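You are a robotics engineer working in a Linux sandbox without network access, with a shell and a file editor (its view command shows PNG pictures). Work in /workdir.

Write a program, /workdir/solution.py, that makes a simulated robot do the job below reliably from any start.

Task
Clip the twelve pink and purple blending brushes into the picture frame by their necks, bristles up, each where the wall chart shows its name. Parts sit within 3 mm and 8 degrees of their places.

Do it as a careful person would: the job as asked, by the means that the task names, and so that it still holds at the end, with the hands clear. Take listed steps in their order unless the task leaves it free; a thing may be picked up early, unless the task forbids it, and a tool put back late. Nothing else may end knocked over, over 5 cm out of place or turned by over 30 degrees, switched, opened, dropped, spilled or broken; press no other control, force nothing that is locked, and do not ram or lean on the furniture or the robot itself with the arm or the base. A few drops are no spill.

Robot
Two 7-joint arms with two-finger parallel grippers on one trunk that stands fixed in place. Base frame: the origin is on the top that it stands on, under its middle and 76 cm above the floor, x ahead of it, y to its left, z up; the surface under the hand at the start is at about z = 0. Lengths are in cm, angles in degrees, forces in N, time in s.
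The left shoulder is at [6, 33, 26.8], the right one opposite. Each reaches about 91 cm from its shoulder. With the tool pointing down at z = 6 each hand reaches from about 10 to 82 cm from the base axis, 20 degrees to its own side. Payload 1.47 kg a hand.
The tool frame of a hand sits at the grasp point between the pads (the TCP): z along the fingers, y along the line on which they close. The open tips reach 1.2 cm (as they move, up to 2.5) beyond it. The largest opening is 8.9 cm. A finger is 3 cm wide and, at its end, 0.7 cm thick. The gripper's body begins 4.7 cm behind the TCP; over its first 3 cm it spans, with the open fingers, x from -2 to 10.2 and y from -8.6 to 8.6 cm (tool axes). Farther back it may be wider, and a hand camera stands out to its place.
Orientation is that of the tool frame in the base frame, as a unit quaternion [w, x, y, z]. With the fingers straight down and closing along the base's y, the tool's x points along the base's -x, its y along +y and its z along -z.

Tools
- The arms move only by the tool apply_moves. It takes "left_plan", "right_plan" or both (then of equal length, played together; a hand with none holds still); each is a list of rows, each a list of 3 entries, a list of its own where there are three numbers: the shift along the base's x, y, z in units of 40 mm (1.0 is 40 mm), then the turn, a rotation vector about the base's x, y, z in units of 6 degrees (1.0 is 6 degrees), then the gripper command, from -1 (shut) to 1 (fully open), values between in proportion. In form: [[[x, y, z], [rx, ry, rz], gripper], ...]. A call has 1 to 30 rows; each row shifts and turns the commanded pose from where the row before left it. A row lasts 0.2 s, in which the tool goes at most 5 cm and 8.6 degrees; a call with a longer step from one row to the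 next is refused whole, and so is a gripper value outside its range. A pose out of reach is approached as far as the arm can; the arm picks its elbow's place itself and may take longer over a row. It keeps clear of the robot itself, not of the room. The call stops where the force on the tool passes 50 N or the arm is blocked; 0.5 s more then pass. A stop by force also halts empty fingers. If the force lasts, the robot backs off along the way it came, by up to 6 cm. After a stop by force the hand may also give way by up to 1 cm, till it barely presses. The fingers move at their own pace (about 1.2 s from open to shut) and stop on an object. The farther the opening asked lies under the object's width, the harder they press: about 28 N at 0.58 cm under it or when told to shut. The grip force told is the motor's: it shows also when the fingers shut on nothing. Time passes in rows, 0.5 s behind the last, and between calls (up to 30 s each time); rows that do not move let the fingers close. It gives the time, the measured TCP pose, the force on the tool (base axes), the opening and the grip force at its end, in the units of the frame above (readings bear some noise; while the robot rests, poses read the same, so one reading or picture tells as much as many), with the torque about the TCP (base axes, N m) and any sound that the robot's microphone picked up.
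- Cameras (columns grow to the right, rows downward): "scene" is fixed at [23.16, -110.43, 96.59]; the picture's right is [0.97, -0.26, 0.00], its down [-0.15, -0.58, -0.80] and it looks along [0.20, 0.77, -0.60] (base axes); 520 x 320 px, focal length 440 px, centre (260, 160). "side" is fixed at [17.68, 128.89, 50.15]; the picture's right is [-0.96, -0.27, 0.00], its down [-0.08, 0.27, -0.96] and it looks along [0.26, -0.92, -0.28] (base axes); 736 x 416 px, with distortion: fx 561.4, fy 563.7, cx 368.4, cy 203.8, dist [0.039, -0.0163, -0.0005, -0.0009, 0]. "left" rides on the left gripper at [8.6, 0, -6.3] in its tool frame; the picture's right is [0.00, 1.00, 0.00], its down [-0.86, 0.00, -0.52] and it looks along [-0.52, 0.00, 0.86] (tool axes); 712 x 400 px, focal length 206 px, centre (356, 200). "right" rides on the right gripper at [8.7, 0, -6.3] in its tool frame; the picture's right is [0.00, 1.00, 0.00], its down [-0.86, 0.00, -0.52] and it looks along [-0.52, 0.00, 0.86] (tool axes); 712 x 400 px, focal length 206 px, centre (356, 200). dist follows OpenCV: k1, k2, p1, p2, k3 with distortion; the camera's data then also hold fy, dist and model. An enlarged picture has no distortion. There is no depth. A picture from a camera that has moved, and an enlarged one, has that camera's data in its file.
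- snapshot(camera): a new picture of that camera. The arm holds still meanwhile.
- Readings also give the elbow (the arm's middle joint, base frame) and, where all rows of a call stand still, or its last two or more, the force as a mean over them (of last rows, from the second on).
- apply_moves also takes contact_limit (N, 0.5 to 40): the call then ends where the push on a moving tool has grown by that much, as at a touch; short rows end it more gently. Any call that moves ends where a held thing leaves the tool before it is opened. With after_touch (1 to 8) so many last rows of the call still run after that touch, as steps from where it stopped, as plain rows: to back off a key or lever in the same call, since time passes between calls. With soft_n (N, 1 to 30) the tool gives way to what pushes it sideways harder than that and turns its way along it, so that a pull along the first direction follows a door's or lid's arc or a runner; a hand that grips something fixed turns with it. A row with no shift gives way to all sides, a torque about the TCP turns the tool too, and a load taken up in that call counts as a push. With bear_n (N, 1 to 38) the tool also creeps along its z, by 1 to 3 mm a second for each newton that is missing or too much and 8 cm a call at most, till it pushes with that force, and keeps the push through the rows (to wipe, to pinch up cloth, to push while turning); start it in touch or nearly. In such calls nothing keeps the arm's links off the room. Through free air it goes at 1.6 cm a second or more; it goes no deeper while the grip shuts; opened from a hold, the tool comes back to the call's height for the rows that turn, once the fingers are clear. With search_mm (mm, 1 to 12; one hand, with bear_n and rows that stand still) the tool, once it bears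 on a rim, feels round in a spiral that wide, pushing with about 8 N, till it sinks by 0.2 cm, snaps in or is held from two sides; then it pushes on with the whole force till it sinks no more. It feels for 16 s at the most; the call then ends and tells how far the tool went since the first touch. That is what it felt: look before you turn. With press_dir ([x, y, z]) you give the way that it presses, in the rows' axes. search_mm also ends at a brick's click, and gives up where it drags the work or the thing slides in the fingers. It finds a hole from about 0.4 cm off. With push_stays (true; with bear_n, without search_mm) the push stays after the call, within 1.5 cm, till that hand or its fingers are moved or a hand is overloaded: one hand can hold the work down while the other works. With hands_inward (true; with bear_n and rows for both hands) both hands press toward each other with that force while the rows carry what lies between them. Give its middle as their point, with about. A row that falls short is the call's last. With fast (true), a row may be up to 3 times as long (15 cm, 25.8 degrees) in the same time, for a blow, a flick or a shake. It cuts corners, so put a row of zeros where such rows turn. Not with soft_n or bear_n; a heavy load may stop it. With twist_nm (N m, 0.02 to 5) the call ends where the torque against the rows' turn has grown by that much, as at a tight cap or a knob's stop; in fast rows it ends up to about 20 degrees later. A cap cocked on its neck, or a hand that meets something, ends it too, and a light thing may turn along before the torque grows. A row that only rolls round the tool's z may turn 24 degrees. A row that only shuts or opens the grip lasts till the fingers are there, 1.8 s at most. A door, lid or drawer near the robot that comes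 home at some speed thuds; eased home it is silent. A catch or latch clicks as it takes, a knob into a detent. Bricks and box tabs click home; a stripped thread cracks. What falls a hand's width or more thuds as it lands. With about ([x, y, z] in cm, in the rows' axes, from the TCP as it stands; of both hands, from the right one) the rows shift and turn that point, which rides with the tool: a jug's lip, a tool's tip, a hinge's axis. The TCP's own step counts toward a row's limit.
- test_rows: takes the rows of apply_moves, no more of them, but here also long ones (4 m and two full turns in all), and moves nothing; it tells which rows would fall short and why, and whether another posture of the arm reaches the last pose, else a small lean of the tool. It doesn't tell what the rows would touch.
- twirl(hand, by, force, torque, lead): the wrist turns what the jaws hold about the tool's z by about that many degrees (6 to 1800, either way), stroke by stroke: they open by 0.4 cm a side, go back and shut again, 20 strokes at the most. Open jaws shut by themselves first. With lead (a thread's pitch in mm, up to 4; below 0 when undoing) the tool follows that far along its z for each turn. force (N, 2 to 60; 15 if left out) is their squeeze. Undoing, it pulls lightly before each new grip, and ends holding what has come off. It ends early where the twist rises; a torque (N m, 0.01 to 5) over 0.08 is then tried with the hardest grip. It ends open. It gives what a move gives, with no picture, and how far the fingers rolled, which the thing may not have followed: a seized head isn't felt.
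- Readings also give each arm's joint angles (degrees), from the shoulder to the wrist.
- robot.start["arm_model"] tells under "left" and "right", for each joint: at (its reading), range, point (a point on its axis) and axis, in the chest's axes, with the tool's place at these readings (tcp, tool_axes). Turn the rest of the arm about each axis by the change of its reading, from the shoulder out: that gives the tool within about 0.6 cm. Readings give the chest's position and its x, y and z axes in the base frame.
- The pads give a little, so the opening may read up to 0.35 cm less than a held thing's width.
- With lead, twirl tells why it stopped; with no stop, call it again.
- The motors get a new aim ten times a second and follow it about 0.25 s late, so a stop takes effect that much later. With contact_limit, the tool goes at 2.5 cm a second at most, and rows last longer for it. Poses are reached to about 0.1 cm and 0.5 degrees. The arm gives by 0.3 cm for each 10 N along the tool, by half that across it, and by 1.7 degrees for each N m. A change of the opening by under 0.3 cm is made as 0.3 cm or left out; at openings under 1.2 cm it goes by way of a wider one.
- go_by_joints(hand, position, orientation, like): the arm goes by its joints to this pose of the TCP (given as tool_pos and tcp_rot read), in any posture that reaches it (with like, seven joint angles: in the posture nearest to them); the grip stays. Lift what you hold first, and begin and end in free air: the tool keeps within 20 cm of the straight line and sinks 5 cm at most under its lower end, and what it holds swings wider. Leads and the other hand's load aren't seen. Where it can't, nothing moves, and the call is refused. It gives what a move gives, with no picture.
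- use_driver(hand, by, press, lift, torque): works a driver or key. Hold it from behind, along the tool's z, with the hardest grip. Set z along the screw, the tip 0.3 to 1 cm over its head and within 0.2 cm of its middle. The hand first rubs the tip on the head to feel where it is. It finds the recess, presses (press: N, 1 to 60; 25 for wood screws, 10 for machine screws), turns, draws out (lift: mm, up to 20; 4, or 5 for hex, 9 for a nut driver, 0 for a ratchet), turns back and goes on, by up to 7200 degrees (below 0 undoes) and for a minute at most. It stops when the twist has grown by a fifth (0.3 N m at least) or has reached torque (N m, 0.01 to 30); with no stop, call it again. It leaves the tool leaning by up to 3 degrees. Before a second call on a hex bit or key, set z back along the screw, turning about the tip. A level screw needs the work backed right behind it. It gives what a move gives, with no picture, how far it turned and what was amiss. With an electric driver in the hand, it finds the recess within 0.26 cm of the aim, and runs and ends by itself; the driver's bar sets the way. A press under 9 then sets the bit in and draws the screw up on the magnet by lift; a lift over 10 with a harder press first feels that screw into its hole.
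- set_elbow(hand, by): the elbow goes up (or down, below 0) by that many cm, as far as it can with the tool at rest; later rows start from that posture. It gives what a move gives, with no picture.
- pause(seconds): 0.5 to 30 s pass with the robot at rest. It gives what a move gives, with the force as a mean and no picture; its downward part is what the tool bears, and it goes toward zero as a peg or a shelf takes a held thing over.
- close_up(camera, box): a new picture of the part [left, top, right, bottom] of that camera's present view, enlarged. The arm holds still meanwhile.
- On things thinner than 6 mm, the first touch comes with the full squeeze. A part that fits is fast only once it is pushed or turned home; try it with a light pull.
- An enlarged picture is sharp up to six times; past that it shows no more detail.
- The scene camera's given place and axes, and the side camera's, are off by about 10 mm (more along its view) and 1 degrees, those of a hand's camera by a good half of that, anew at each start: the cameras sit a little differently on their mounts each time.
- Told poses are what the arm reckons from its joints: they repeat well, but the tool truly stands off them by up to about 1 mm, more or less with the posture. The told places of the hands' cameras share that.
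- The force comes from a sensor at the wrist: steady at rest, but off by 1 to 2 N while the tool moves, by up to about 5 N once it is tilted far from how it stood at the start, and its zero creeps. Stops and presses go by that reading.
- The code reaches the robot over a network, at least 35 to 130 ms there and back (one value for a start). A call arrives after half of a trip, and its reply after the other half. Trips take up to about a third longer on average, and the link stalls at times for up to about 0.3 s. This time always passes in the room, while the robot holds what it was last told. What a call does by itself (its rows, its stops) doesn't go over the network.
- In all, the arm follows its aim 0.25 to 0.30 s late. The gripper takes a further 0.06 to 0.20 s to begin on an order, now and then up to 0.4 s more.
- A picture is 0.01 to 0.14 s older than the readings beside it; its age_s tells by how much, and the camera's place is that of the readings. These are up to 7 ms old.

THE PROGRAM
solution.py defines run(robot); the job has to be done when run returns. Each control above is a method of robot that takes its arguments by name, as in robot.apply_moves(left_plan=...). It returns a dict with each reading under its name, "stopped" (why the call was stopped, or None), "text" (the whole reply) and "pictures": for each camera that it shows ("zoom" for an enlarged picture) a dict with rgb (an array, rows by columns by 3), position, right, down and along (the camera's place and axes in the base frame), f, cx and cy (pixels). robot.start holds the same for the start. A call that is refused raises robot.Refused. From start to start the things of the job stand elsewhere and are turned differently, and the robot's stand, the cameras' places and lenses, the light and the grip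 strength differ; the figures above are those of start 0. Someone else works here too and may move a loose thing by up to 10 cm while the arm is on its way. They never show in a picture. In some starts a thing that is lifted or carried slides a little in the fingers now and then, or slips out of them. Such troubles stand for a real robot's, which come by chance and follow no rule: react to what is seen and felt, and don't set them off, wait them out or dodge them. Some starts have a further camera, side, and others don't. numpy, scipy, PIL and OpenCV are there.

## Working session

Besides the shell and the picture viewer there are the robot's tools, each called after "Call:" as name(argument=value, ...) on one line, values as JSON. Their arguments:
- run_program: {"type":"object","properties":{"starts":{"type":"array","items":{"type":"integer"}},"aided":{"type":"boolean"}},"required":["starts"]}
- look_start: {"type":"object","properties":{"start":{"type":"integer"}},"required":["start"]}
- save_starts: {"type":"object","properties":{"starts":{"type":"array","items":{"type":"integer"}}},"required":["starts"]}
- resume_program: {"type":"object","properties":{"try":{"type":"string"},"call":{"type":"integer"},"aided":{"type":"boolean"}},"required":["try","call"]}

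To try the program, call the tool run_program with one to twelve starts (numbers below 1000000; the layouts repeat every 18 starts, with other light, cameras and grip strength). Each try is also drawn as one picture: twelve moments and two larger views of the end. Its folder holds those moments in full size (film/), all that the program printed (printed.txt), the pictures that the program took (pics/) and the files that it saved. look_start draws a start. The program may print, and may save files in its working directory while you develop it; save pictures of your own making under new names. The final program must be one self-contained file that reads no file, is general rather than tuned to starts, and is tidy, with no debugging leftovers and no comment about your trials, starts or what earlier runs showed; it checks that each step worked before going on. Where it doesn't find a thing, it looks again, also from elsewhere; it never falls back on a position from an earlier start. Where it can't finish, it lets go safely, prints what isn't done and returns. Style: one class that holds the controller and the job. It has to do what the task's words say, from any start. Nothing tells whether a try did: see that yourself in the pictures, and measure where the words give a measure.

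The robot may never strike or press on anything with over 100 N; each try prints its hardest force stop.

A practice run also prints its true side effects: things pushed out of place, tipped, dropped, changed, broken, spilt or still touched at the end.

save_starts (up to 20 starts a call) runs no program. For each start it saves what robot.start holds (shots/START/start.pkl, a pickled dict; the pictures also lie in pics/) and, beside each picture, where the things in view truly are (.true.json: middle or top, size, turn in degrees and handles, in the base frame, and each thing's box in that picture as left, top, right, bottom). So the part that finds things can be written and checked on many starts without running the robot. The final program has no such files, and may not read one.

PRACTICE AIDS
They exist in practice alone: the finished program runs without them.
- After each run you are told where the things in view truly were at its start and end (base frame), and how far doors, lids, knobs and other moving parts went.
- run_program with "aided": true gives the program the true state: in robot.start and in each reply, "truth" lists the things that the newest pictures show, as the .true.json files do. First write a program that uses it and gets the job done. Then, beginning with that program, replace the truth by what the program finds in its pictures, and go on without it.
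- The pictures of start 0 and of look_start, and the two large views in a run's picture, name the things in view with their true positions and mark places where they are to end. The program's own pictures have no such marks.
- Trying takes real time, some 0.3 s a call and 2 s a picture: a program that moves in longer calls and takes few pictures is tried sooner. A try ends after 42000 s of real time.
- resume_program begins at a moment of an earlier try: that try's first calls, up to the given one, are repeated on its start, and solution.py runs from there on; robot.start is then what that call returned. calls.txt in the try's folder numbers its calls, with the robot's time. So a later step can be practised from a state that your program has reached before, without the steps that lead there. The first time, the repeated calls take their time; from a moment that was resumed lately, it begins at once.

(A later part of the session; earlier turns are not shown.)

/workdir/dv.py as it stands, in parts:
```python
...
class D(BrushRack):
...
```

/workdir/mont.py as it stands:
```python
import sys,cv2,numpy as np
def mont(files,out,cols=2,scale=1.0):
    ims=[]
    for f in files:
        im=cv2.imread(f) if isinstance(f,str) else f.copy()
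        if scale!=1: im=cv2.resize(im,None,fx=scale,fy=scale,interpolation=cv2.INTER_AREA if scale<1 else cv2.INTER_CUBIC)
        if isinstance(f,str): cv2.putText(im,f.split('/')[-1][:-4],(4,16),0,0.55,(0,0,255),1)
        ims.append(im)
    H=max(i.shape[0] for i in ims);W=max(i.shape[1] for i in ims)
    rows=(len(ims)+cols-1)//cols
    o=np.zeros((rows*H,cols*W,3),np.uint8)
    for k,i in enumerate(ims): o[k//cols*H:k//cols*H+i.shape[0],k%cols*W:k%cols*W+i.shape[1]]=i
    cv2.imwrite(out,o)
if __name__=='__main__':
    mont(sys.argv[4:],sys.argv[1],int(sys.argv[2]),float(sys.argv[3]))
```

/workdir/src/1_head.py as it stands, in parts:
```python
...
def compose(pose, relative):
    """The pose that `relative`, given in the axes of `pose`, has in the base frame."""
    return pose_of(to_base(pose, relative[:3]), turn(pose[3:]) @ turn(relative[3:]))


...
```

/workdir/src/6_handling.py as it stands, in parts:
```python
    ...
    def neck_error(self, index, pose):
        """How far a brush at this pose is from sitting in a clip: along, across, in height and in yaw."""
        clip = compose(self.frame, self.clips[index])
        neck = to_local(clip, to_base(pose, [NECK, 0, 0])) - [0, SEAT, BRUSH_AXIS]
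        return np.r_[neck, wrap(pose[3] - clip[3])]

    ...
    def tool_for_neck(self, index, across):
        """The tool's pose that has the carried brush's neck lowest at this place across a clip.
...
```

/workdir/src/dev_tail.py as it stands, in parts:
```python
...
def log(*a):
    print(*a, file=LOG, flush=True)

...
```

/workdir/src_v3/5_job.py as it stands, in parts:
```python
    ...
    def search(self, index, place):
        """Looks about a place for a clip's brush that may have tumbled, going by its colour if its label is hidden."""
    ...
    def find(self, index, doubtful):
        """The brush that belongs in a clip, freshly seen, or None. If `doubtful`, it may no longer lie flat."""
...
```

Call:
run_program(starts=[127,131,137,134], aided=true)

```text
start 127: the program ran to its end; ended at 1060 s after 816 calls; force stops 0; side effects: none; picture: runs/023_start127/film.png
truly, at the start (base frame, cm): blending brush middle [37.4, 45.5, 1.2], turned -1.0 degrees; blending brush middle [37.8, 41.9, 1.2], turned 8.0 degrees; blending brush middle [37.5, 37.7, 1.2], turned -10.0 degrees; blending brush middle [32.5, -7.9, 1.2], turned 9.0 degrees; blending brush middle [33.7, -11.0, 1.2], turned -5.0 degrees; blending brush middle [32.8, -14.4, 1.2], turned -1.0 degrees; blending brush middle [21.8, 43.6, 1.2], turned -107.0 degrees; blending brush middle [20.3, -15.3, 1.2], turned -86.0 degrees; blending brush middle [32.6, -17.3, 1.2], turned 1.0 degrees; blending brush middle [32.9, -20.3, 1.2], turned 5.0 degrees; blending brush middle [31.5, -28.0, 1.2], turned 8.0 degrees; blending brush middle [32.2, -22.9, 1.2], turned 4.0 degrees; backing paper middle [50.7, 43.4, 0.1], its own corners [[49.6, 44.3, 0.3], [49.5,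 42.7, 0.3], [51.9, 42.5, 0.1], [52.0, 44.0, 0.1]], 100% lying open; backing paper middle [50.9, 45.9, 0.1], its own corners [[50.2, 47.1, 0.2], [49.4, 45.8, 0.2], [51.5, 44.6, 0.2], [52.3, 45.9, 0.2]], 100% lying open; blending brush middle [37.1, 49.2, 1.2], turned -1.0 degrees; backing paper middle [53.2, 44.0, 0.1], its own corners [[52.0, 43.4, 0.1], [53.3, 42.6, 0.1], [54.4, 44.7, 0.4], [53.1, 45.4, 0.4]], 100% lying open
truly, at the end (base frame, cm): blending brush middle [54.0, 25.0, 2.1], turned 2.0 degrees; blending brush middle [54.0, 20.8, 2.1], turned 0.0 degrees; blending brush middle [54.0, 16.3, 2.1], turned -1.0 degrees; blending brush middle [54.0, 11.7, 2.1], turned -1.0 degrees; blending brush middle [54.0, 8.2, 2.1], turned -1.0 degrees; blending brush middle [53.8, 4.6, 2.1], turned 1.0 degrees; blending brush middle [38.6, 24.3, 2.1], turned -1.0 degrees; blending brush middle [38.7, 20.3, 2.1], turned -1.0 degrees; blending brush middle [38.7, 16.4, 2.1], turned 0.0 degrees; blending brush middle [38.8, 12.4, 2.1], turned 1.0 degrees; blending brush middle [38.9, 8.7, 2.1], turned 1.0 degrees; blending brush middle [38.5, 5.2, 2.1], turned -1.0 degrees; next key middle [38.3, -52.8, 4.2], slid to -0.0 (shut 0.0, open 0.3); print key middle [38.3, -56.5, 4.2], slid to -0.0 (shut 0.0, open 0.3); blending brush middle [37.2, 49.4, 1.2], turned 1.0 degrees; loose clip tongue middle [25.7, -46.7, 1.1], turned to -0.0 degrees (shut 0.0, open 28.0)
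truly, parts that move: loose clip tongue turns from 0 (shut) to 28 (open) degrees: -0 at the start, -0 to -0 on the way, -0 at the end; loose clip tongue turns from 0 (shut) to 28 (open) degrees: -0 at the start, -0 to -0 on the way, -0 at the end; loose clip tongue turns from 0 (shut) to 28 (open) degrees: -0 at the start, -0 to -0 on the way, -0 at the end; first lower clip tongue turns from 0 (shut) to 28 (open) degrees: -0 at the start, -0 to -0 on the way, -0 at the end; second lower clip tongue turns from 0 (shut) to 28 (open) degrees: -0 at the start, -0 to -0 on the way, -0 at the end; third lower clip tongue turns from 0 (shut) to 28 (open) degrees: -0 at the start, -0 to -0 on the way, -0 at the end; next key slides from 0 (shut) to 3 (open) mm: -0 at the start, -0 to -0 on the way, -0 at the end; third upper clip tongue turns from 0 (shut) to 28 (open) degrees: -0 at the start, -0 to -0 on the way, -0 at the end
Clip 7: the brush slipped (injected).
Clip 5: the brush slipped (injected).
Clip 10: the brush slipped (injected).
All twelve brushes are clipped in.
real 2695 clock 1059.5 views 196 calls 616

start 131: the program ran to its end; ended at 1626 s after 1189 calls; force stops 0; side effects: none; picture: runs/023_start131/film.png
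truly, at the start (base frame, cm): blending brush middle [37.4, 25.5, 1.2], turned -1.0 degrees; blending brush middle [37.8, 21.9, 1.2], turned 8.0 degrees; blending brush middle [36.6, 17.6, 1.2], turned -11.0 degrees; blending brush middle [32.5, -27.9, 1.2], turned 9.0 degrees; blending brush middle [33.7, -31.0, 1.2], turned -5.0 degrees; blending brush middle [32.8, -34.4, 1.2], turned -1.0 degrees; blending brush middle [20.3, 24.0, 1.2], turned -107.0 degrees; blending brush middle [18.6, -38.2, 1.2], turned -63.0 degrees; blending brush middle [32.9, -37.3, 1.2], turned 0.0 degrees; blending brush middle [32.9, -40.3, 1.2], turned 5.0 degrees; blending brush middle [40.3, -47.4, 1.2], turned 5.0 degrees; blending brush middle [32.2, -42.9, 1.2], turned 4.0 degrees; first lower clip tongue middle [40.4, 3.4, 1.6], turned to -0.0 degrees (shut 0.0, open 28.0); second lower clip tongue middle [40.5, -0.5, 1.6], turned to -0.0 degrees (shut 0.0, open 28.0); first upper clip tongue middle [55.7, 4.4, 1.6], turned to -0.0 degrees (shut 0.0, open 28.0); second upper clip tongue middle [55.7, -0.1, 1.6], turned to -0.0 degrees (shut 0.0, open 28.0)
truly, at the end (base frame, cm): blending brush middle [55.6, 3.5, 2.1], turned 0.0 degrees; blending brush middle [55.6, -0.9, 2.1], turned -1.0 degrees; blending brush middle [55.6, -5.3, 2.1], turned -1.0 degrees; blending brush middle [55.5, -9.9, 2.1], turned -1.0 degrees; blending brush middle [55.4, -13.4, 2.1], turned -2.0 degrees; blending brush middle [55.1, -18.4, 2.1], turned -1.0 degrees; blending brush middle [40.5, 3.0, 2.1], turned -2.0 degrees; blending brush middle [40.3, -1.1, 2.1], turned -2.0 degrees; blending brush middle [40.3, -5.0, 2.1], turned 0.0 degrees; blending brush middle [40.3, -8.9, 2.1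], turned -1.0 degrees; blending brush middle [40.2, -12.8, 2.1], turned 0.0 degrees; blending brush middle [39.9, -16.2, 2.1], turned -1.0 degrees; sixth lower clip tongue middle [43.0, -16.3, 1.6], turned to -0.0 degrees (shut 0.0, open 28.0); fifth lower clip tongue middle [43.3, -12.7, 1.6], turned to -0.0 degrees (shut 0.0, open 28.0); sixth upper clip tongue middle [58.3, -17.2, 1.6], turned to 0.2 degrees (shut 0.0, open 28.0); fifth upper clip tongue middle [58.5, -13.6, 1.6], turned to -0.0 degrees (shut 0.0, open 28.0)
truly, parts that move: first lower clip tongue turns from 0 (shut) to 28 (open) degrees: -0 at the start, -0 to -0 on the way, -0 at the end; second lower clip tongue turns from 0 (shut) to 28 (open) degrees: -0 at the start, -0 to -0 on the way, -0 at the end; first upper clip tongue turns from 0 (shut) to 28 (open) degrees: -0 at the start, -0 to -0 on the way, -0 at the end; second upper clip tongue turns from 0 (shut) to 28 (open) degrees: -0 at the start, -0 to -0 on the way, -0 at the end; sixth lower clip tongue turns from 0 (shut) to 28 (open) degrees: -0 at the start, -0 to -0 on the way, -0 at the end; fifth lower clip tongue turns from 0 (shut) to 28 (open) degrees: -0 at the start, -0 to -0 on the way, -0 at the end; loose clip tongue turns from 0 (shut) to 28 (open) degrees: -0 at the start, -0 to -0 on the way, -0 at the end; fourth upper clip tongue turns from 0 (shut) to 28 (open) degrees: -0 at the start, -0 to 1.4 on the way, -0 at the end
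Clip 7: the brush slipped (injected).
Clip 6: the brush does not sit in its place.
Clip 6: the fingers did not get the brush.
Clip 6: the fingers did not get the brush.
Clip 6: the fingers did not get the brush.
Clip 6: the fingers did not get the brush.
Clip 6: the fingers did not get the brush.
Clip 6: the fingers did not get the brush.
Clip 10: the brush slipped (injected).
Clip 12: the brush slipped (injected).
Clip 6: the fingers did not get the brush.
Clip 6: the fingers did not get the brush.
Clip 6: the fingers did not get the brush.
Clip 6: the fingers did not get the brush.
Traceback (most recent call last):
  File "solution.py", line 1600, in run
    d.run()
    ~~~~~^^
  File "solution.py", line 1472, in run
    self.attempt('Stopped early', self.do_job)
    ~~~~~~~~~~~~^^^^^^^^^^^^^^^^^^^^^^^^^^^^^^
  File "solution.py", line 1467, in attempt
    step(*arguments, **options)
    ~~~~^^^^^^^^^^^^^^^^^^^^^^^
  File "solution.py", line 1461, in do_job
    if not self.fill(index) or not next_clips():
           ~~~~~~~~~^^^^^^^
  File "solution.py", line 1549, in fill
    r = super().fill(index)
  File "solution.py", line 1422, in fill
    self.advance(index, brush)
    ~~~~~~~~~~~~^^^^^^^^^^^^^^
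  File "solution.py", line 1544, in advance
    if getattr(s, 'troubles', 0) >= getattr(s, 'patience', 25): raise KeyError('too many troubles')
                                                                ^^^^^^^^^^^^^^^^^^^^^^^^^^^^^^^^^^^
KeyError: 'too many troubles'
real 3912 clock 1625.7 views 285 calls 853

start 137: the program ran to its end; ended at 1838 s after 1422 calls; force stops 0; side effects: none; picture: runs/023_start137/film.png
truly, at the start (base frame, cm): blending brush middle [32.4, 30.5, 1.2], turned -1.0 degrees; blending brush middle [32.8, 26.9, 1.2], turned 8.0 degrees; blending brush middle [31.6, 22.6, 1.2], turned -11.0 degrees; blending brush middle [27.5, -22.9, 1.2], turned 9.0 degrees; blending brush middle [28.7, -26.0, 1.2], turned -5.0 degrees; blending brush middle [27.8, -29.4, 1.2], turned -1.0 degrees; blending brush middle [17.8, 30.8, 1.2], turned -89.0 degrees; blending brush middle [15.1, -35.4, 1.2], turned -94.0 degrees; blending brush middle [27.6, -32.3, 1.2], turned 1.0 degrees; blending brush middle [27.9, -35.3, 1.2], turned 5.0 degrees; blending brush middle [29.3, -42.7, 1.2], turned 20.0 degrees; blending brush middle [27.2, -37.9, 1.2], turned 4.0 degrees; sixth upper clip tongue middle [50.7, -11.3, 1.6], turned to -0.0 degrees (shut 0.0, open 28.0); sixth lower clip tongue middle [35.4, -10.7, 1.6], turned to -0.0 degrees (shut 0.0, open 28.0); fifth upper clip tongue middle [50.9, -7.6, 1.6], turned to -0.0 degrees (shut 0.0, open 28.0); fifth lower clip tongue middle [35.7, -7.1, 1.6], turned to -0.0 degrees (shut 0.0, open 28.0)
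truly, at the end (base frame, cm): blending brush middle [51.8, 9.1, 2.1], turned 0.0 degrees; blending brush middle [51.7, 4.7, 2.1], turned 0.0 degrees; blending brush middle [51.7, 0.3, 2.1], turned -2.0 degrees; blending brush middle [51.5, -4.5, 2.1], turned -2.0 degrees; blending brush middle [51.6, -7.9, 2.1], turned -1.0 degrees; blending brush middle [51.4, -12.9, 2.1], turned -1.0 degrees; blending brush middle [36.4, 8.3, 2.1], turned -2.0 degrees; blending brush middle [36.5, 4.4, 2.1], turned -1.0 degrees; blending brush middle [36.3, 0.4, 2.1], turned 0.0 degrees; blending brush middle [36.3, -3.5, 2.1], turned 0.0 degrees; blending brush middle [36.5, -7.3, 2.1], turned 1.0 degrees; blending brush middle [36.1, -10.8, 2.1], turned -2.0 degrees; sixth lower clip tongue middle [39.2, -10.9, 1.6], turned to -0.0 degrees (shut 0.0, open 28.0); fifth lower clip tongue middle [39.5, -7.3, 1.6], turned to -0.0 degrees (shut 0.0, open 28.0); sixth upper clip tongue middle [54.5, -11.7, 1.6], turned to 0.2 degrees (shut 0.0, open 28.0); fifth upper clip tongue middle [54.7, -8.0, 1.6], turned to -0.0 degrees (shut 0.0, open 28.0)
truly, parts that move: sixth upper clip tongue turns from 0 (shut) to 28 (open) degrees: -0 at the start, -0 to 2.4 on the way, 0.2 at the end; sixth lower clip tongue turns from 0 (shut) to 28 (open) degrees: -0 at the start, -0 to 0.3 on the way, -0 at the end; fifth upper clip tongue turns from 0 (shut) to 28 (open) degrees: -0 at the start, -0 to -0 on the way, -0 at the end; fifth lower clip tongue turns from 0 (shut) to 28 (open) degrees: -0 at the start, -0 to -0 on the way, -0 at the end; loose clip tongue turns from 0 (shut) to 28 (open) degrees: -0 at the start, -0 to -0 on the way, -0 at the end; loose clip tongue turns from 0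 (shut) to 28 (open) degrees: -0 at the start, -0 to -0 on the way, -0 at the end; loose clip tongue turns from 0 (shut) to 28 (open) degrees: -0 at the start, -0 to -0 on the way, -0 at the end; loose clip tongue turns from 0 (shut) to 28 (open) degrees: -0 at the start, -0 to -0 on the way, -0 at the end
Clip 7: the brush slipped (injected).
Clip 4: the brush slipped (injected).
Clip 6: the brush does not sit in its place.
Clip 6: the brush slipped out of the fingers.
Clip 6: the fingers did not get the brush.
Clip 6: the fingers did not get the brush.
Clip 6: the fingers did not get the brush.
Clip 6: the fingers did not get the brush.
Clip 6: the fingers did not get the brush.
Clip 11: the brush slipped (injected).
Clip 6: the fingers did not get the brush.
Clip 6: the fingers did not get the brush.
Clip 6: the fingers did not get the brush.
Clip 6: the fingers did not get the brush.
Traceback (most recent call last):
  File "solution.py", line 1600, in run
    d.run()
    ~~~~~^^
  File "solution.py", line 1472, in run
    self.attempt('Stopped early', self.do_job)
    ~~~~~~~~~~~~^^^^^^^^^^^^^^^^^^^^^^^^^^^^^^
  File "solution.py", line 1467, in attempt
    step(*arguments, **options)
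    ~~~~^^^^^^^^^^^^^^^^^^^^^^^
  File "solution.py", line 1461, in do_job
    if not self.fill(index) or not next_clips():
           ~~~~~~~~~^^^^^^^
  File "solution.py", line 1549, in fill
    r = super().fill(index)
  File "solution.py", line 1422, in fill
    self.advance(index, brush)
    ~~~~~~~~~~~~^^^^^^^^^^^^^^
  File "solution.py", line 1544, in advance
    if getattr(s, 'troubles', 0) >= getattr(s, 'patience', 25): raise KeyError('too many troubles')
                                                                ^^^^^^^^^^^^^^^^^^^^^^^^^^^^^^^^^^^
KeyError: 'too many troubles'
real 4359 clock 1838.0 views 278 calls 902

start 134: the program ran to its end; ended at 1180 s after 938 calls; force stops 0; side effects: none; picture: runs/023_start134/film.png
truly, at the start (base frame, cm): blending brush middle [37.4, 35.5, 1.2], turned -1.0 degrees; blending brush middle [37.8, 31.9, 1.2], turned 8.0 degrees; blending brush middle [36.6, 27.6, 1.2], turned -11.0 degrees; blending brush middle [32.5, -17.9, 1.2], turned 9.0 degrees; blending brush middle [33.7, -21.0, 1.2], turned -5.0 degrees; blending brush middle [32.8, -24.4, 1.2], turned -1.0 degrees; blending brush middle [19.4, 39.0, 1.2], turned -32.0 degrees; blending brush middle [18.1, -28.3, 1.2], turned 82.0 degrees; blending brush middle [32.6, -27.3, 1.2], turned 1.0 degrees; blending brush middle [32.9, -30.3, 1.2], turned 5.0 degrees; blending brush middle [38.9, -39.2, 1.2], turned 33.0 degrees; blending brush middle [32.2, -32.9, 1.2], turned 4.0 degrees; blending brush middle [37.1, 39.2, 1.2], turned -1.0 degrees; backing paper middle [50.7, 33.4, 0.1], its own corners [[49.6, 34.3, 0.3], [49.5, 32.7, 0.3], [51.9, 32.5, 0.1], [52.0, 34.0, 0.1]], 100% lying open; backing paper middle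 [50.9, 35.9, 0.1], its own corners [[50.2, 37.1, 0.2], [49.4, 35.8, 0.2], [51.5, 34.6, 0.2], [52.3, 35.9, 0.2]], 100% lying open; backing paper middle [53.2, 34.0, 0.1], its own corners [[52.0, 33.4, 0.1], [53.3, 32.6, 0.1], [54.4, 34.7, 0.4], [53.1, 35.4, 0.4]], 100% lying open
truly, at the end (base frame, cm): blending brush middle [54.2, 14.8, 2.1], turned 1.0 degrees; blending brush middle [54.0, 10.6, 2.1], turned 0.0 degrees; blending brush middle [54.2, 6.0, 2.1], turned 0.0 degrees; blending brush middle [54.2, 1.4, 2.1], turned -1.0 degrees; blending brush middle [54.3, -2.0, 2.1], turned 0.0 degrees; blending brush middle [54.2, -5.7, 2.1], turned 0.0 degrees; blending brush middle [38.8, 13.9, 2.1], turned 0.0 degrees; blending brush middle [38.8, 9.9, 2.1], turned -1.0 degrees; blending brush middle [38.9, 6.0, 2.1], turned 1.0 degrees; blending brush middle [39.1, 2.0, 2.1], turned 1.0 degrees; blending brush middle [39.2, -1.7, 2.1], turned 2.0 degrees; blending brush middle [38.6, -5.2, 2.1], turned -2.0 degrees; label strip middle [31.2, -45.6, 0.1], its own corners [[29.1, -42.5, 0.1], [32.5, -49.1, 0.1], [33.3, -48.7, 0.1], [29.9, -42.1, 0.1]], 100% lying open; label strip middle [35.8, -48.6, 0.1], its own corners [[36.3, -45.3, 0.3], [34.5, -51.6, 0.3], [35.3, -51.9, 0.3], [37.1, -45.6, 0.3]], 100% lying open; label strip middle [28.0, -46.3, 0.0], its own corners [[26.6, -42.8, 0.1], [28.5, -50.1, 0.1], [29.3, -49.8, 0.1], [27.5, -42.6, 0.1]], 100% lying open; blank card middle [30.0, 51.5, 0.0], turned -86.0 degrees
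truly, parts that move: loose clip tongue turns from 0 (shut) to 28 (open) degrees: -0 at the start, -0 to -0 on the way, -0 at the end; loose clip tongue turns from 0 (shut) to 28 (open) degrees: -0 at the start, -0 to -0 on the way, -0 at the end; loose clip tongue turns from 0 (shut) to 28 (open) degrees: -0 at the start, -0 to -0 on the way, -0 at the end; fifth lower clip tongue turns from 0 (shut) to 28 (open) degrees: -0 at the start, -0 to 6.6 on the way, -0 at the end; fourth lower clip tongue turns from 0 (shut) to 28 (open) degrees: -0 at the start, -0 to -0 on the way, -0 at the end; third upper clip tongue turns from 0 (shut) to 28 (open) degrees: -0 at the start, -0 to -0 on the way, -0 at the end; second upper clip tongue turns from 0 (shut) to 28 (open) degrees: -0 at the start, -0 to -0 on the way, -0 at the end; fourth upper clip tongue turns from 0 (shut) to 28 (open) degrees: -0 at the start, -0 to -0 on the way, -0 at the end
Clip 7: the brush slipped (injected).
Clip 4: the brush slipped (injected).
Clip 4: the fingers did not get the brush.
Clip 4: the fingers did not get the brush.
Clip 5: the brush does not sit in its place.
Clip 6: the brush slipped (injected).
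All twelve brushes are clipped in.
real 3070 clock 1180.4 views 234 calls 667
```

```bash
cd /workdir; for r in 023_start131 023_start137; do echo == $r; n=$(grep -n "FILL 4" runs/$r/log.txt | head -1 | cut -d: -f1); sed -n "$((n-14)),$((n+34))p" runs/$r/log.txt | sed 's/  */ /g; s/\[ /[/g; s/ \]/]/g' | cut -c1-230; done
```

```text
== 023_start131
 true [53.7 -8.8 2.1 0. 0.] seen-true [0.08 -0.14 0. 0.28]
395s [744] v90 FILL 3 True frame [46.02 -5.92 0.9 0.56 0. 0.]
 406s v92 take right [33.82 -31.06 0.58 354.87 0. 0.] (-3.5, 180, 0) op 1.83 q 0.67
 true take [33.7 -31. 1.2 -4. 0.] seen-true [0.12 -0.06 0. -1.13]
 sight [0.08 -2.54 2.99 0.7] frame+ [0. 0.02] held [-3.53 0.01 -2.11 -179.74 0. -0.] op 1.83 F [0.7, -0.6, 0.5] Fh [-4.6, 2.3, 17.6] q [0.58 0.41]
 true [53.8 -14.9 5.1 1. 0.] seen-true [0.07 -0.01 0.01 -0.74]
 tip 0.18 F [0.6, -0.9, 0.6] tool [50.29 -12.24 4.29 179.66 0.11 -0.11] q [21. 20. 4. 124. -2. 35. 27.]
 sight [0.02 -1.84 0.06 0.4] frame+ [0. -0.02] held [-3.53 0.02 -2.12 -179.82 0.18 -0.] op 1.83 F [0.6, -0.5, 0.7] Fh [-4.6, 2.7, 17.7] q [0.66 0.42]
 true [53.7 -14.1 2.2 0. 0.] seen-true [0.12 -0.11 -0.03 -0.05]
 sight [0.04 -0.05 0.09 -0.38] frame+ [0. -0.02] held [-3.53 0.04 -2.12 179.64 0.18 -0.] op 1.83 F [1.0, -0.4, 0.5] Fh [-4.7, 2.7, 17.4] q [0.4 0.36]
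 true [53.8 -12.3 2.2 0. 0.] seen-true [0.05 -0.09 -0.02 -0.82]
 let go right [53.85 -12.39 1.56 -0.82 -0.05 -0.] [21. 21. 4. 124. -3. 34. 27.]
 sight [0.01 -0.06 0. 0.22] frame+ [-0.02 0.02] held [-3.53 0.04 -2.12 179.64 0.18 -0.] op 2.51 F [0.1, -0.3, 0.7] Fh [-4.9, 2.8, 17.6] q [0.51 0.59]
 true [53.8 -12.4 2.1 0. 0.] seen-true [0.01 -0.01 0. -0.23]
426s [851] v96 FILL 4 True frame [46. -5.92 0.9 0.56 0. 0.]
 438s v98 take right [32.85 -34.47 0.58 -1.41 0. 0.] (-3.5, 180, 0) op 1.89 q 0.49
 true take [32.8 -34.4 1.2 -2. 0.] seen-true [0.05 -0.07 0. 0.59]
 sight [0.01 -2.4 3.27 0.67] frame+ [0.02 -0.02] held [-3.43 0.01 -2.15 -179.51 -0.03 -0.01] op 1.89 F [1.1, -0.3, 0.2] Fh [-4.8, 2.7, 17.7] q [0.65 0.24]
 true [53.6 -18.3 5.4 0. 16.] seen-true [0.09 -0.01 -0.01 0.73]
 tip 0.17 F [0.6, -0.7, 0.6] tool [50.3 -15.87 4.33 179.66 0.23 -0.] q [11. 19. 10. 128. -6. 34. 26.]
 sight [0.02 -1.73 0.3 0.1] frame+ [0. 0.] held [-3.43 -0.02 -2.15 -179.61 0.17 -0.01] op 1.89 F [0.6, -0.1, 2.5] Fh [-4.8, 2.8, 17.5] q [0.69 0.28]
 true [53.6 -17.6 2.4 0. 16.] seen-true [0.1 -0.02 0.01 0.15]
 STOP 453.8 apply_moves stopped in row 10 (right hand): the force on the tool changed by as much as was asked; the commanded pose now lies on the row's line, as far along as the tool got
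 sight [0.01 -1.3 0.18 -2.06] frame+ [-0.02 0.02] held [-3.43 0.08 -2.16 179.41 0.25 0.] op 1.89 F [1.6, 1.5, 1.6] Fh [-4.9, 3.0, 17.8] q [0.42 0.5]
 true [53.6 -17.1 2.3 -2. 4.] seen-true [0.07 -0.07 0.02 -0.]
 let go right [53.66 -17.21 1.7 -2. 0.72 -4.37] [12. 20. 9. 126. -11. 37. 31.]
 sight [-0.08 -1.36 0. -2.4] frame+ [-0.02 -0.02] held [-3.43 0.08 -2.16 179.41 0.25 0.] op 2.57 F [0.5, -0.5, 0.5] Fh [-4.8, 2.7, 17.4] q [0.61 0.54]
 true [53.6 -17.1 2.2 -2. 14.] seen-true [-0.04 -0.18 -0.1 -0.34]
 458s v102 TROUBLE the brush does not sit in its place
 471s v105 examine [53.56 -17.28] 14 [([53.7, -4.3, 1.3, 0.6, 0.4, 17.1], 0.47)]
 493s v108 examine [53.83 -17.37] 3 [([53.6, -17.3, 1.5, -2.2, 0.4, -19.0], 0.46)]
 true exam [53.6 -17.1 2.2 -2. 13.] seen-true [0.05 -0.02 -0.07 -0.18]
493s [1031] v108 search(5, [53.56 -17.28]) -> B[53.63 -17.32 1.54 -2.18 0.39 -19.04]
 509s v109 TROUBLE the fingers did not get the brush
 515s v112 examine [53.61 -17.31] 14 []
 536s v115 examine [53.66 -17.36] 3 [([53.7, -17.4, 1.5, -1.8, 0.8, -19.9], 0.49)]
 true exam [53.6 -17.2 2.1 -1. 11.] seen-true [0.11 0.05 0.01 -0.79]
536s [1097] v115 search(5, [53.61 -17.31]) -> B[53.69 -17.36 1.53 -1.79 0.82 -19.91]
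 552s v116 TROUBLE the fingers did not get the brush
 558s v119 examine [53.71 -17.38] 14 [([53.7, -4.3, 1.3, 0.5, 0.6, 16.6], 0.52)]
 581s v122 examine [53.61 -17.35] 3 [([53.6, -17.4, 1.6, -1.2, 0.3, -7.5], 0.52)]
 true exam [53.6 -17.2 2.1 -1. 11.] seen-true [0.05 -0.1 0.08 -0.19]
588s [1174] v124 search(5, [53.71 -17.38]) -> B[53.81 -17.32 1.48 -0.62 0. -0.]
 618s v126 TROUBLE the fingers did not get the brush
 629s v129 examine [53.65 -17.45] 14 [([54.0, -12.5, 1.4, 0.2, 1.2, 16.2], 0.54), ([53.9, -17.5, 1.7, -1.8, -5.0, 1.1], 0.48)]
 651s v132 examine [53.89 -17.52] 3 [([53.8, -17.5, 1.6, -2.0, -3.7, 2.1], 0.43)]
 true exam [53.7 -17.3 2.1 -1. 11.] seen-true [0.06 -0.21 0.1 -0.95]
651s [1291] v132 search(5, [53.65 -17.45]) -> B[53.8 -17.49 1.58 -1.95 -3.71 2.05]
 668s v133 TROUBLE the fingers did not get the brush
== 023_start137
579s [1117] v102 check_all() -> None
 608s v105 take right [28.73 -26.2 0.58 354.62 -0. 0.] (-3.5, 180, 0) op 1.88 q 0.69
 true take [28.7 -26. 1.2 -5. 0.] seen-true [0.03 -0.2 0. -0.38]
 ELBOW 610.9 right [63. -65. -55. 175. -53. 68. 64.] [33. -48. -19. 178. -18. 49. 38.]
 sight [-0.37 -2.02 3.14 0.61] frame+ [0.4 -0.52] held [-3.47 0.07 -2.09 -179.78 0. 0.] op 1.88 F [0.2, -0.2, -0.1] Fh [-3.8, 0.5, 17.7] q [0.37 0.42]
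 true [49.1 -8.7 5.2 1. 0.] seen-true [0.06 -0.18 0.02 -0.09]
 tip 0.09 F [-0.2, -0.3, -0.3] tool [46.03 -6.65 4.26 -179.89 -0.11 0.34] q [48. 20. -15. 126. 8. 35. 27.]
 sight [-0.07 -1.78 0.01 0.25] frame+ [0.06 0.] held [-3.47 0.04 -2.1 -179.92 0.09 0.] op 1.85 F [-0.4, 0.0, 0.1] Fh [-3.7, 0.9, 17.5] q [0.64 0.51]
 true [49.5 -8.4 2.1 1. 0.] seen-true [0.03 -0.22 0.02 -0.46]
 sight [0.06 0.03 -0.01 -0.04] frame+ [-0.02 0.04] held [-3.47 0.07 -2.1 179.8 0.09 0.] op 1.88 F [-0.5, 0.0, -0.3] Fh [-3.7, 0.8, 17.5] q [0.41 0.48]
 true [49.6 -6.6 2.2 1. 0.] seen-true [0.03 -0.15 -0.09 -0.74]
 let go right [49.62 -6.75 1.49 0.26 0.32 0.] [48. 21. -14. 126. 9. 34. 26.]
 sight [0.17 0. 0. 0.03] frame+ [-0.1 -0.04] held [-3.47 0.07 -2.1 179.8 0.09 0.] op 2.55 F [-0.2, 0.1, -0.2] Fh [-3.6, 0.9, 17.4] q [0.5 0.57]
 true [49.6 -6.6 2.1 1. 0.] seen-true [0.03 -0.22 0. -0.68]
628s [1243] v109 FILL 4 True frame [41.57 -0.73 0.9 0.79 0. 0.]
 640s v111 take right [27.69 -29.61 0.58 -1.48 -0. 0.] (-3.0, 180, 0) op 1.93 q 0.59
 true take [27.8 -29.4 1.2 -2. 0.] seen-true [-0.11 -0.21 0. 0.52]
 ELBOW 642.6 right [67. -98. -68. 174. -69. 100. 63.] [39. -61. -41. 179. -41. 62. 40.]
 sight [-0.02 -2.49 3.18 -0.04] frame+ [0.14 -0.06] held [-2.94 0.12 -2.15 179.73 0.18 0.23] op 1.93 F [-0.1, 0.2, -0.1] Fh [-3.8, 0.3, 17.2] q [0.57 0.4]
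 true [49.4 -12.8 5.2 1. 12.] seen-true [0.1 -0.12 0.12 -0.24]
 tip -1.99 F [-0.8, 0.0, 0.1] tool [46.49 -10.46 4.09 -179.08 -0.12 0.46] q [65. 21. -36. 129. 21. 36. 14.]
 sight [-0.01 -1.72 0.32 0.48] frame+ [0. 0.06] held [-2.93 0.04 -2.03 -179.97 -1.87 0.21] op 1.93 F [-1.0, 0.7, 0.4] Fh [-3.8, 0.6, 17.2] q [0.52 0.49]
 true [49.5 -12. 2.6 1. 11.] seen-true [0.02 -0.14 -0.08 0.28]
 STOP 657.1 apply_moves stopped in row 10 (right hand): the force on the tool changed by as much as was asked; the commanded pose now lies on the row's line, as far along as the tool got
 sight [0.17 -1.58 0.38 -4.05] frame+ [-0.02 -0.02] held [-2.93 0.15 -2.04 178.56 -1.84 0.26] op 1.93 F [-1.4, 0.5, 1.9] Fh [-3.8, 0.7, 17.3] q [0.52 0.58]
 true [49.6 -11.7 2.6 -3. 2.] seen-true [0.05 -0.17 -0.11 -0.26]
 let go right [49.65 -11.88 1.87 -3.26 0.18 -0.85] [63. 22. -35. 128. 20. 38. 15.]
 sight [0.2 -1.49 -0. -4.58] frame+ [-0.1 -0.06] held [-2.93 0.15 -2.04 178.56 -1.84 0.26] op 2.6 F [-0.2, 0.3, 0.0] Fh [-3.8, 0.7, 17.4] q [0.66 0.54]
 true [49.7 -11.3 2.2 -4. 27.] seen-true [-0.11 -0.51 -0.1 0.21]
 661s v115 TROUBLE the brush does not sit in its place
 673s v118 examine [49.59 -11.81] 14 [([49.7, -12.0, 2.2, -4.2, -5.9, -141.2], 0.52)]
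 706s v121 examine [49.68 -11.97] 3 [([49.6, -11.9, 1.6, -4.3, -1.7, -18.9], 0.47)]
 true exam [49.7 -11.3 2.2 -4. 27.] seen-true [-0.07 -0.37 -0.06 -0.32]
706s [1448] v121 search(5, [49.59 -11.81]) -> B[49.63 -11.88 1.56 -4.32 -1.68 -18.92]
 hold right (0.0, 180, 20) held [1.43 0. -2.47 180. 20.12 -90.] op 0.8
 720s v122 take right [49.62 -11.81 1.56 -4.03 -1.68 -18.92] (0.0, 180, 20) op 0.8 q 0.62
 true take [49.7 -11.1 2.2 -4. 38.] seen-true [-0.08 -0.51 -0.06 -0.03]
 SLIP 721.6 stopped in row 2 (right hand): the held thing left the tool; the commanded pose is now the measured one [32.98 46.96 21. -152.71 -0.03 0.11] [49.91 -11.64 8.63 176.12 21.67 -0.16]
 722s v122 TROUBLE the brush slipped out of the fingers
 727s v125 examine [49.5 -11.6] 14 [([49.4, -3.4, 1.2, -0.5, -0.2, 6.7], 0.58)]
 752s v128 examine [49.55 -11.95] 3 [([49.5, -11.9, 1.4, 0.4, 0.2, -14.5], 0.49)]
 true exam [49.6 -11.6 2.1 1. 9.] seen-true [-0.08 -0.18 -0.13 -0.59]
759s [1529] v130 search(5, [49.5 -11.6]) -> B[49.58 -11.91 1.48 0.96 0. 0.]
 787s v132 TROUBLE the fingers did not get the brush
 798s v135 examine [49.66 -11.97] 14 [([49.5, -3.4, 1.2, -0.7, -0.7, 7.5], 0.55)]
 826s v138 examine [49.68 -11.95] 3 [([49.6, -12.0, 1.4, 0.5, -0.1, 7.4], 0.49)]
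 true exam [49.6 -11.7 2.1 0. 8.] seen-true [0.04 -0.39 -0.09 0.53]
833s [1662] v139 search(5, [49.66 -11.97]) -> B[49.69 -11.94 1.48 0.53 0. -0.]
 861s v141 TROUBLE the fingers did not get the brush
```

```bash
cd /workdir; cat > t21.py <<'EOF'
import glob,re
for f in sorted(glob.glob('runs/0[12]*/log.txt')):
    if int(f[5:8])<14: continue
    L=open(f).read().split('\n')
    for i,l in enumerate(L):
        m=re.search(r' tip (\S+) F .* tool \[\s*(\S+)\s+(\S+)',l)
        if not m: continue
        seg=[]
        for k in L[i+1:i+16]:
            if ' tip ' in k or 'take' in k: break
            seg.append(k)
            if 'FILL' in k or 'TROUBLE' in k: break
        s=[re.search(r'sight \[([^\]]*)\]',k).group(1).split() for k in seg if 'sight [' in k]
        if not s: continue
        if float(s[0][2])>0.17 or any('STOP' in k for k in seg):
            tr=[re.search(r'true\s+\[([^\]]*)\]',k).group(1).split() for k in seg if re.search(r'true\s+\[',k)]
            print(f[5:-8],'x',m.group(2),'tip',m.group(1),[' '.join(x) for x in s],'STOP' if any('STOP' in k for k in seg) else '',seg[-1][seg[-1].find('FILL') if 'FILL' in seg[-1] else 10:][:14],[(t[2],t[4]) for t in tr[:1]])
EOF
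python t21.py
```

```text
017_start38 x 49.72 tip 1.06 ['0.09 -1.82 0.12 -1.31', '-0.15 -0.2 0.05 -1.43', '0.14 0.09 0.02 0.03', '-0.02 -0. 0.09 -1.88', '0.1 0.2 0.05 -0.07'] STOP  lay_down FAIL [('2.2', '1.')]
019_start20 x 49.77 tip -0.09 ['-0.05 -1.76 0.35 0.21']   [('2.4', '18.')]
019_start55 x 49.81 tip 0.86 ['-0.03 -1.85 0.3 0.1', '0. 0.13 0.12 0.91', '0.02 0.05 0. 0.92']  FILL 5 True fr [('2.5', '16.')]
019_start56 x 49.72 tip -0.14 ['-0.03 -1.69 0.26 0.71', '0.08 -0.08 0.06 -0.97', '0.12 -0.08 0. -0.41']  FILL 5 True fr [('2.4', '12.')]
019_start58 x 49.53 tip 0.57 ['0.03 -1.86 0.39 -0.09', '0.1 -1.37 0.32 -2.06', '0.16 -1.41 0. -2.23'] STOP  TROUBLE the b [('2.6', '8.')]
019_start58 x 35.24 tip 0.09 ['-0.03 -1.82 0.27 -4.13', '-0.03 -0.05 0.04 0.31', '-0.14 -0.05 0. 0.61']  FILL 11 True f [('2.4', '2.')]
019_start59 x 49.72 tip -0.03 ['0.06 -1.82 0.31 -0.39', '-0.05 -0.04 0.05 -0.28', '-0.1 -0.04 0. 0.08']  FILL 5 True fr [('2.5', '14.')]
021_start101 x 44.72 tip -0.37 ['0.02 -1.88 0.35 -0.68', '-0.07 -0.04 0.02 -0.14', '-0.03 -0.09 0. -0.07']  FILL 5 True fr [('2.5', '16.')]
021_start90 x 50.85 tip 0.25 ['0.02 -1.71 0.34 0.18', '0.11 -1.37 0.39 -3.48', '0.03 -1.49 0. -4.17'] STOP 21 TROUBLE the [('2.5', '16.')]
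021_start90 x 50.76 tip 0.15 ['-0. -1.81 0.28 0.56', '0.04 -0.78 -0.06 -1.66', '-0.18 0.23 -0.08 0.46', '-0.14 0.24 -0.08 0.57', '-0.03 0.19 0.07 0.93', '0.07 0.18 0.14 0.9', '0.06 0.16 0. 0.79']  FILL 5 True fr [('2.4', '21.')]
021_start93 x 49.98 tip 0.78 ['-0.07 -1.73 0.27 0.64', '0.11 -0.38 0.04 -1.54', '-0.11 0.24 0.05 0.69', '-0.02 0.23 0.07 0.52', '0.04 -0.02 0.06 0.09', '0.08 -0.03 0. -0.05']  FILL 5 True fr [('2.5', '20.')]
021_start95 x 49.9 tip 0.35 ['-0.06 -1.67 0.25 0.4', '0.04 -0.05 0.1 -1.11', '0.05 -0.1 0. -0.88']  FILL 5 True fr [('2.4', '14.')]
023_start127 x 50.14 tip -1.12 ['-0. -1.71 0.24 0.45', '-0.03 -0.37 0.11 -1.57', '0.02 0.23 0.06 0.25', '-0.04 0.04 0.08 0.15', '-0.02 0.06 0. 0.7']  FILL 5 True fr [('2.5', '13.')]
023_start131 x 50.3 tip 0.17 ['0.02 -1.73 0.3 0.1', '0.01 -1.3 0.18 -2.06', '-0.08 -1.36 0. -2.4'] STOP 2 TROUBLE the  [('2.4', '16.')]
023_start134 x 50.43 tip 0.37 ['0.07 -1.72 0.39 0.21', '0.09 -0.97 0.01 -2.57', '-0.11 0.28 -0. 0.24', '-0.09 0.27 0.02 0.63', '-0.08 0.26 0.03 0.73', '0.07 0.09 0.03 0.14', '0.01 0.02 0. 0.1']  rue  [54.  -5. [('2.5', '20.')]
023_start134 x 35.31 tip -0.41 ['-0.04 -1.79 0.19 0.68', '-0.1 -0. 0.03 -0.2', '-0.22 -0.07 0. -0.24']  FILL 11 True f [('2.4', '8.')]
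023_start137 x 46.49 tip -1.99 ['-0.01 -1.72 0.32 0.48', '0.17 -1.58 0.38 -4.05', '0.2 -1.49 -0. -4.58'] STOP 5 TROUBLE the  [('2.6', '11.')]
023_start137 x 32.65 tip -0.26 ['-0.12 -1.77 0.2 0.62', '0.09 -0.05 0.04 -0.34', '0.12 -0.09 -0. -1.08']  FILL 11 True f [('2.4', '10.')]
```

```bash
cd /workdir; cat > t22.py <<'EOF'
from dv import *
s=D('023_start131'); s.now={'right_opening':1.88}
for idx in (5,11):
  for shy in (0,0.15,0.22):
    s.carried=SimpleNamespace(hand='right',held=np.array([-3.5,0,-2.09-shy,180,0,0.]))
    out=[]
    for a in (-1.65,-1.55,-1.45,-1.3,-1.2,-1.0,-0.8,-0.4,0.2):
        t=s.tool_for_neck(idx,a); p=compose(t,s.carried.held); e=s.neck_error(idx,p)
        out.append(f'{a}: h{e[2]:.2f} y{e[3]:.0f} p{p[4]:.0f} r{p[5]:.0f}')
    print(idx,shy,' | '.join(out))
EOF
python t22.py; python dv.py 023_start131 3 0.7 99-102; python dv.py 023_start131 2 0.9 100-101; cp tmp/m.png tmp/m1.png; python dv.py 023_start137 2 0.9 113-114; python -c "
import cv2,numpy as np
cv2.imwrite('/workdir/tmp/m.png',np.vstack([cv2.imread('/workdir/tmp/m1.png'),cv2.imread('/workdir/tmp/m.png')]))"
```

```text
5 0 -1.65: h0.28 y0 p1 r-14 | -1.55: h0.24 y0 p1 r-14 | -1.45: h0.21 y0 p2 r-14 | -1.3: h0.17 y0 p2 r-10 | -1.2: h0.13 y-2 p1 r-10 | -1.0: h0.13 y0 p1 r-10 | -0.8: h0.11 y0 p1 r-8 | -0.4: h0.04 y-2 p0 r0 | 0.2: h0.04 y0 p0 r0
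5 0.15 -1.65: h0.22 y0 p0 r-14 | -1.55: h0.18 y0 p0 r-14 | -1.45: h0.18 y0 p0 r-12 | -1.3: h0.09 y-2 p0 r-10 | -1.2: h0.07 y-2 p0 r-10 | -1.0: h0.07 y0 p0 r-10 | -0.8: h0.06 y0 p0 r-6 | -0.4: h0.04 y0 p0 r0 | 0.2: h0.04 y0 p0 r0
5 0.22 -1.65: h0.20 y0 p0 r-16 | -1.55: h0.17 y0 p0 r-14 | -1.45: h0.12 y0 p0 r-14 | -1.3: h0.10 y0 p0 r-10 | -1.2: h0.07 y0 p0 r-10 | -1.0: h0.06 y0 p-0 r-8 | -0.8: h0.05 y0 p0 r-4 | -0.4: h0.04 y0 p0 r0 | 0.2: h0.04 y0 p0 r0
11 0 -1.65: h0.15 y0 p1 r-10 | -1.55: h0.13 y0 p1 r-10 | -1.45: h0.11 y0 p1 r-8 | -1.3: h0.05 y-4 p0 r0 | -1.2: h0.04 y-4 p0 r0 | -1.0: h0.04 y-2 p0 r0 | -0.8: h0.04 y0 p0 r0 | -0.4: h0.04 y0 p0 r0 | 0.2: h0.04 y0 p0 r0
11 0.15 -1.65: h0.08 y0 p0 r-10 | -1.55: h0.07 y0 p0 r-10 | -1.45: h0.06 y0 p0 r-8 | -1.3: h0.05 y0 p0 r-6 | -1.2: h0.05 y0 p0 r-4 | -1.0: h0.04 y0 p0 r-2 | -0.8: h0.04 y0 p0 r0 | -0.4: h0.04 y0 p0 r0 | 0.2: h0.04 y0 p0 r0
11 0.22 -1.65: h0.07 y0 p0 r-8 | -1.55: h0.06 y0 p0 r-8 | -1.45: h0.05 y0 p0 r-6 | -1.3: h0.04 y0 p0 r-4 | -1.2: h0.04 y0 p0 r-2 | -1.0: h0.04 y0 p0 r0 | -0.8: h0.04 y0 p0 r0 | -0.4: h0.04 y0 p0 r0 | 0.2: h0.04 y0 p0 r0
```

View /workdir/tmp/m.png

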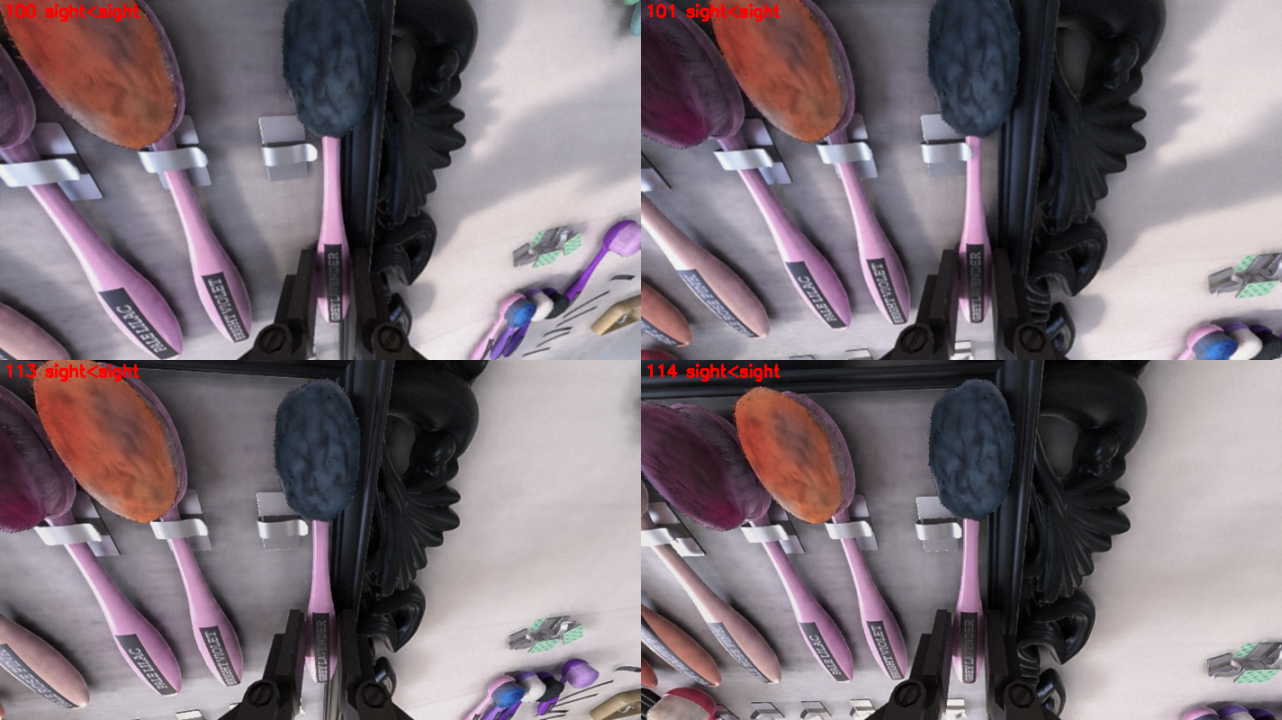

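```bash
cd /workdir; cat > t23.py <<'EOF'
from dv import *
s=D(sys.argv[1]); first={}; last=None
for k,v in enumerate(s.V):
    d=[]
    for t in v['truth'] or []:
        if 'clip tongue' in t['name'] and 'loose' not in t['name']:
            first.setdefault(t['name'],np.array(t['centre'][:2])-(0 if last is None else last)); d.append(np.array(t['centre'][:2])-first[t['name']])
    if d:
        d=np.mean(d,0)
        if last is None or np.abs(d-last).max()>0.06: print(k,round(v['clock']),v['hand'],v['tag'],d, '<-', s.V[k-1]['tag'])
        last=d
EOF
python t23.py 023_start137 | head -40
```

```text
15 68 right look_at<find_clips [0. 0.] <- look_at<find_frame
38 107 left take<take [0.17 0.1 ] <- look_at<find_frame
41 128 left sight<sight [0.18 0.2 ] <- sight<sight
57 202 right look_at<find_frame [0.2 0.1] <- look_at<look_around
58 226 left take<take [0.8  0.47] <- look_at<find_frame
66 324 left look_at<look_around [0.7 0.5] <- take<take
69 346 left take<take [1.15 0.72] <- look_at<find_frame
75 384 right sight<sight [1.04 0.8 ] <- look_at<find_frame
81 416 right take<take [1.21 0.83] <- look_at<find_frame
92 531 left take<take [1.45 0.9 ] <- look_at<find_frame
95 553 left sight<sight [1.53 1.07] <- sight<sight
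96 556 left sight<sight [1.53 0.97] <- sight<sight
98 570 right sight<sight [1.34 0.88] <- look_at<find_frame
100 575 right sight<sight [1.43 0.83] <- sight<sight
102 579 right sight<sight [1.4  0.82] <- sight<sight
105 603 right take<take [1.67 0.95] <- look_at<find_frame
106 614 right sight<sight [1.73 0.95] <- take<take
109 628 right sight<sight [1.73 0.85] <- sight<sight
110 631 right look_at<look_around [1.67 0.95] <- sight<sight
112 645 right sight<sight [1.73 0.95] <- take<take
115 661 right sight<sight [1.73 0.85] <- sight<sight
116 669 right examine<examine [1.8  0.77] <- sight<sight
118 673 right examine<examine [1.8  0.95] <- examine<examine
119 701 right examine<examine [1.8  0.77] <- examine<examine
121 706 right examine<examine [1.8  0.95] <- examine<examine
122 715 right take<take [1.8  0.85] <- examine<examine
123 724 right examine<examine [1.8  0.77] <- take<take
125 727 right examine<examine [1.8  0.95] <- examine<examine
126 747 right examine<examine [1.8  0.77] <- examine<examine
128 752 right examine<examine [1.8  0.95] <- examine<examine
129 759 right look_at<look_around [1.8  0.85] <- examine<examine
132 781 right take<take [1.88 0.83] <- look_at<find_frame
133 795 right examine<examine [1.93 0.73] <- take<take
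135 798 right examine<examine [1.95 0.9 ] <- examine<examine
136 822 right examine<examine [1.93 0.73] <- examine<examine
138 826 right examine<examine [1.95 0.9 ] <- examine<examine
139 833 right look_at<look_around [1.95 0.82] <- examine<examine
142 869 right examine<examine [2.03 0.7 ] <- take<take
144 872 right examine<examine [2.05 0.8 ] <- examine<examine
145 896 right examine<examine [2.03 0.7 ] <- examine<examine
```

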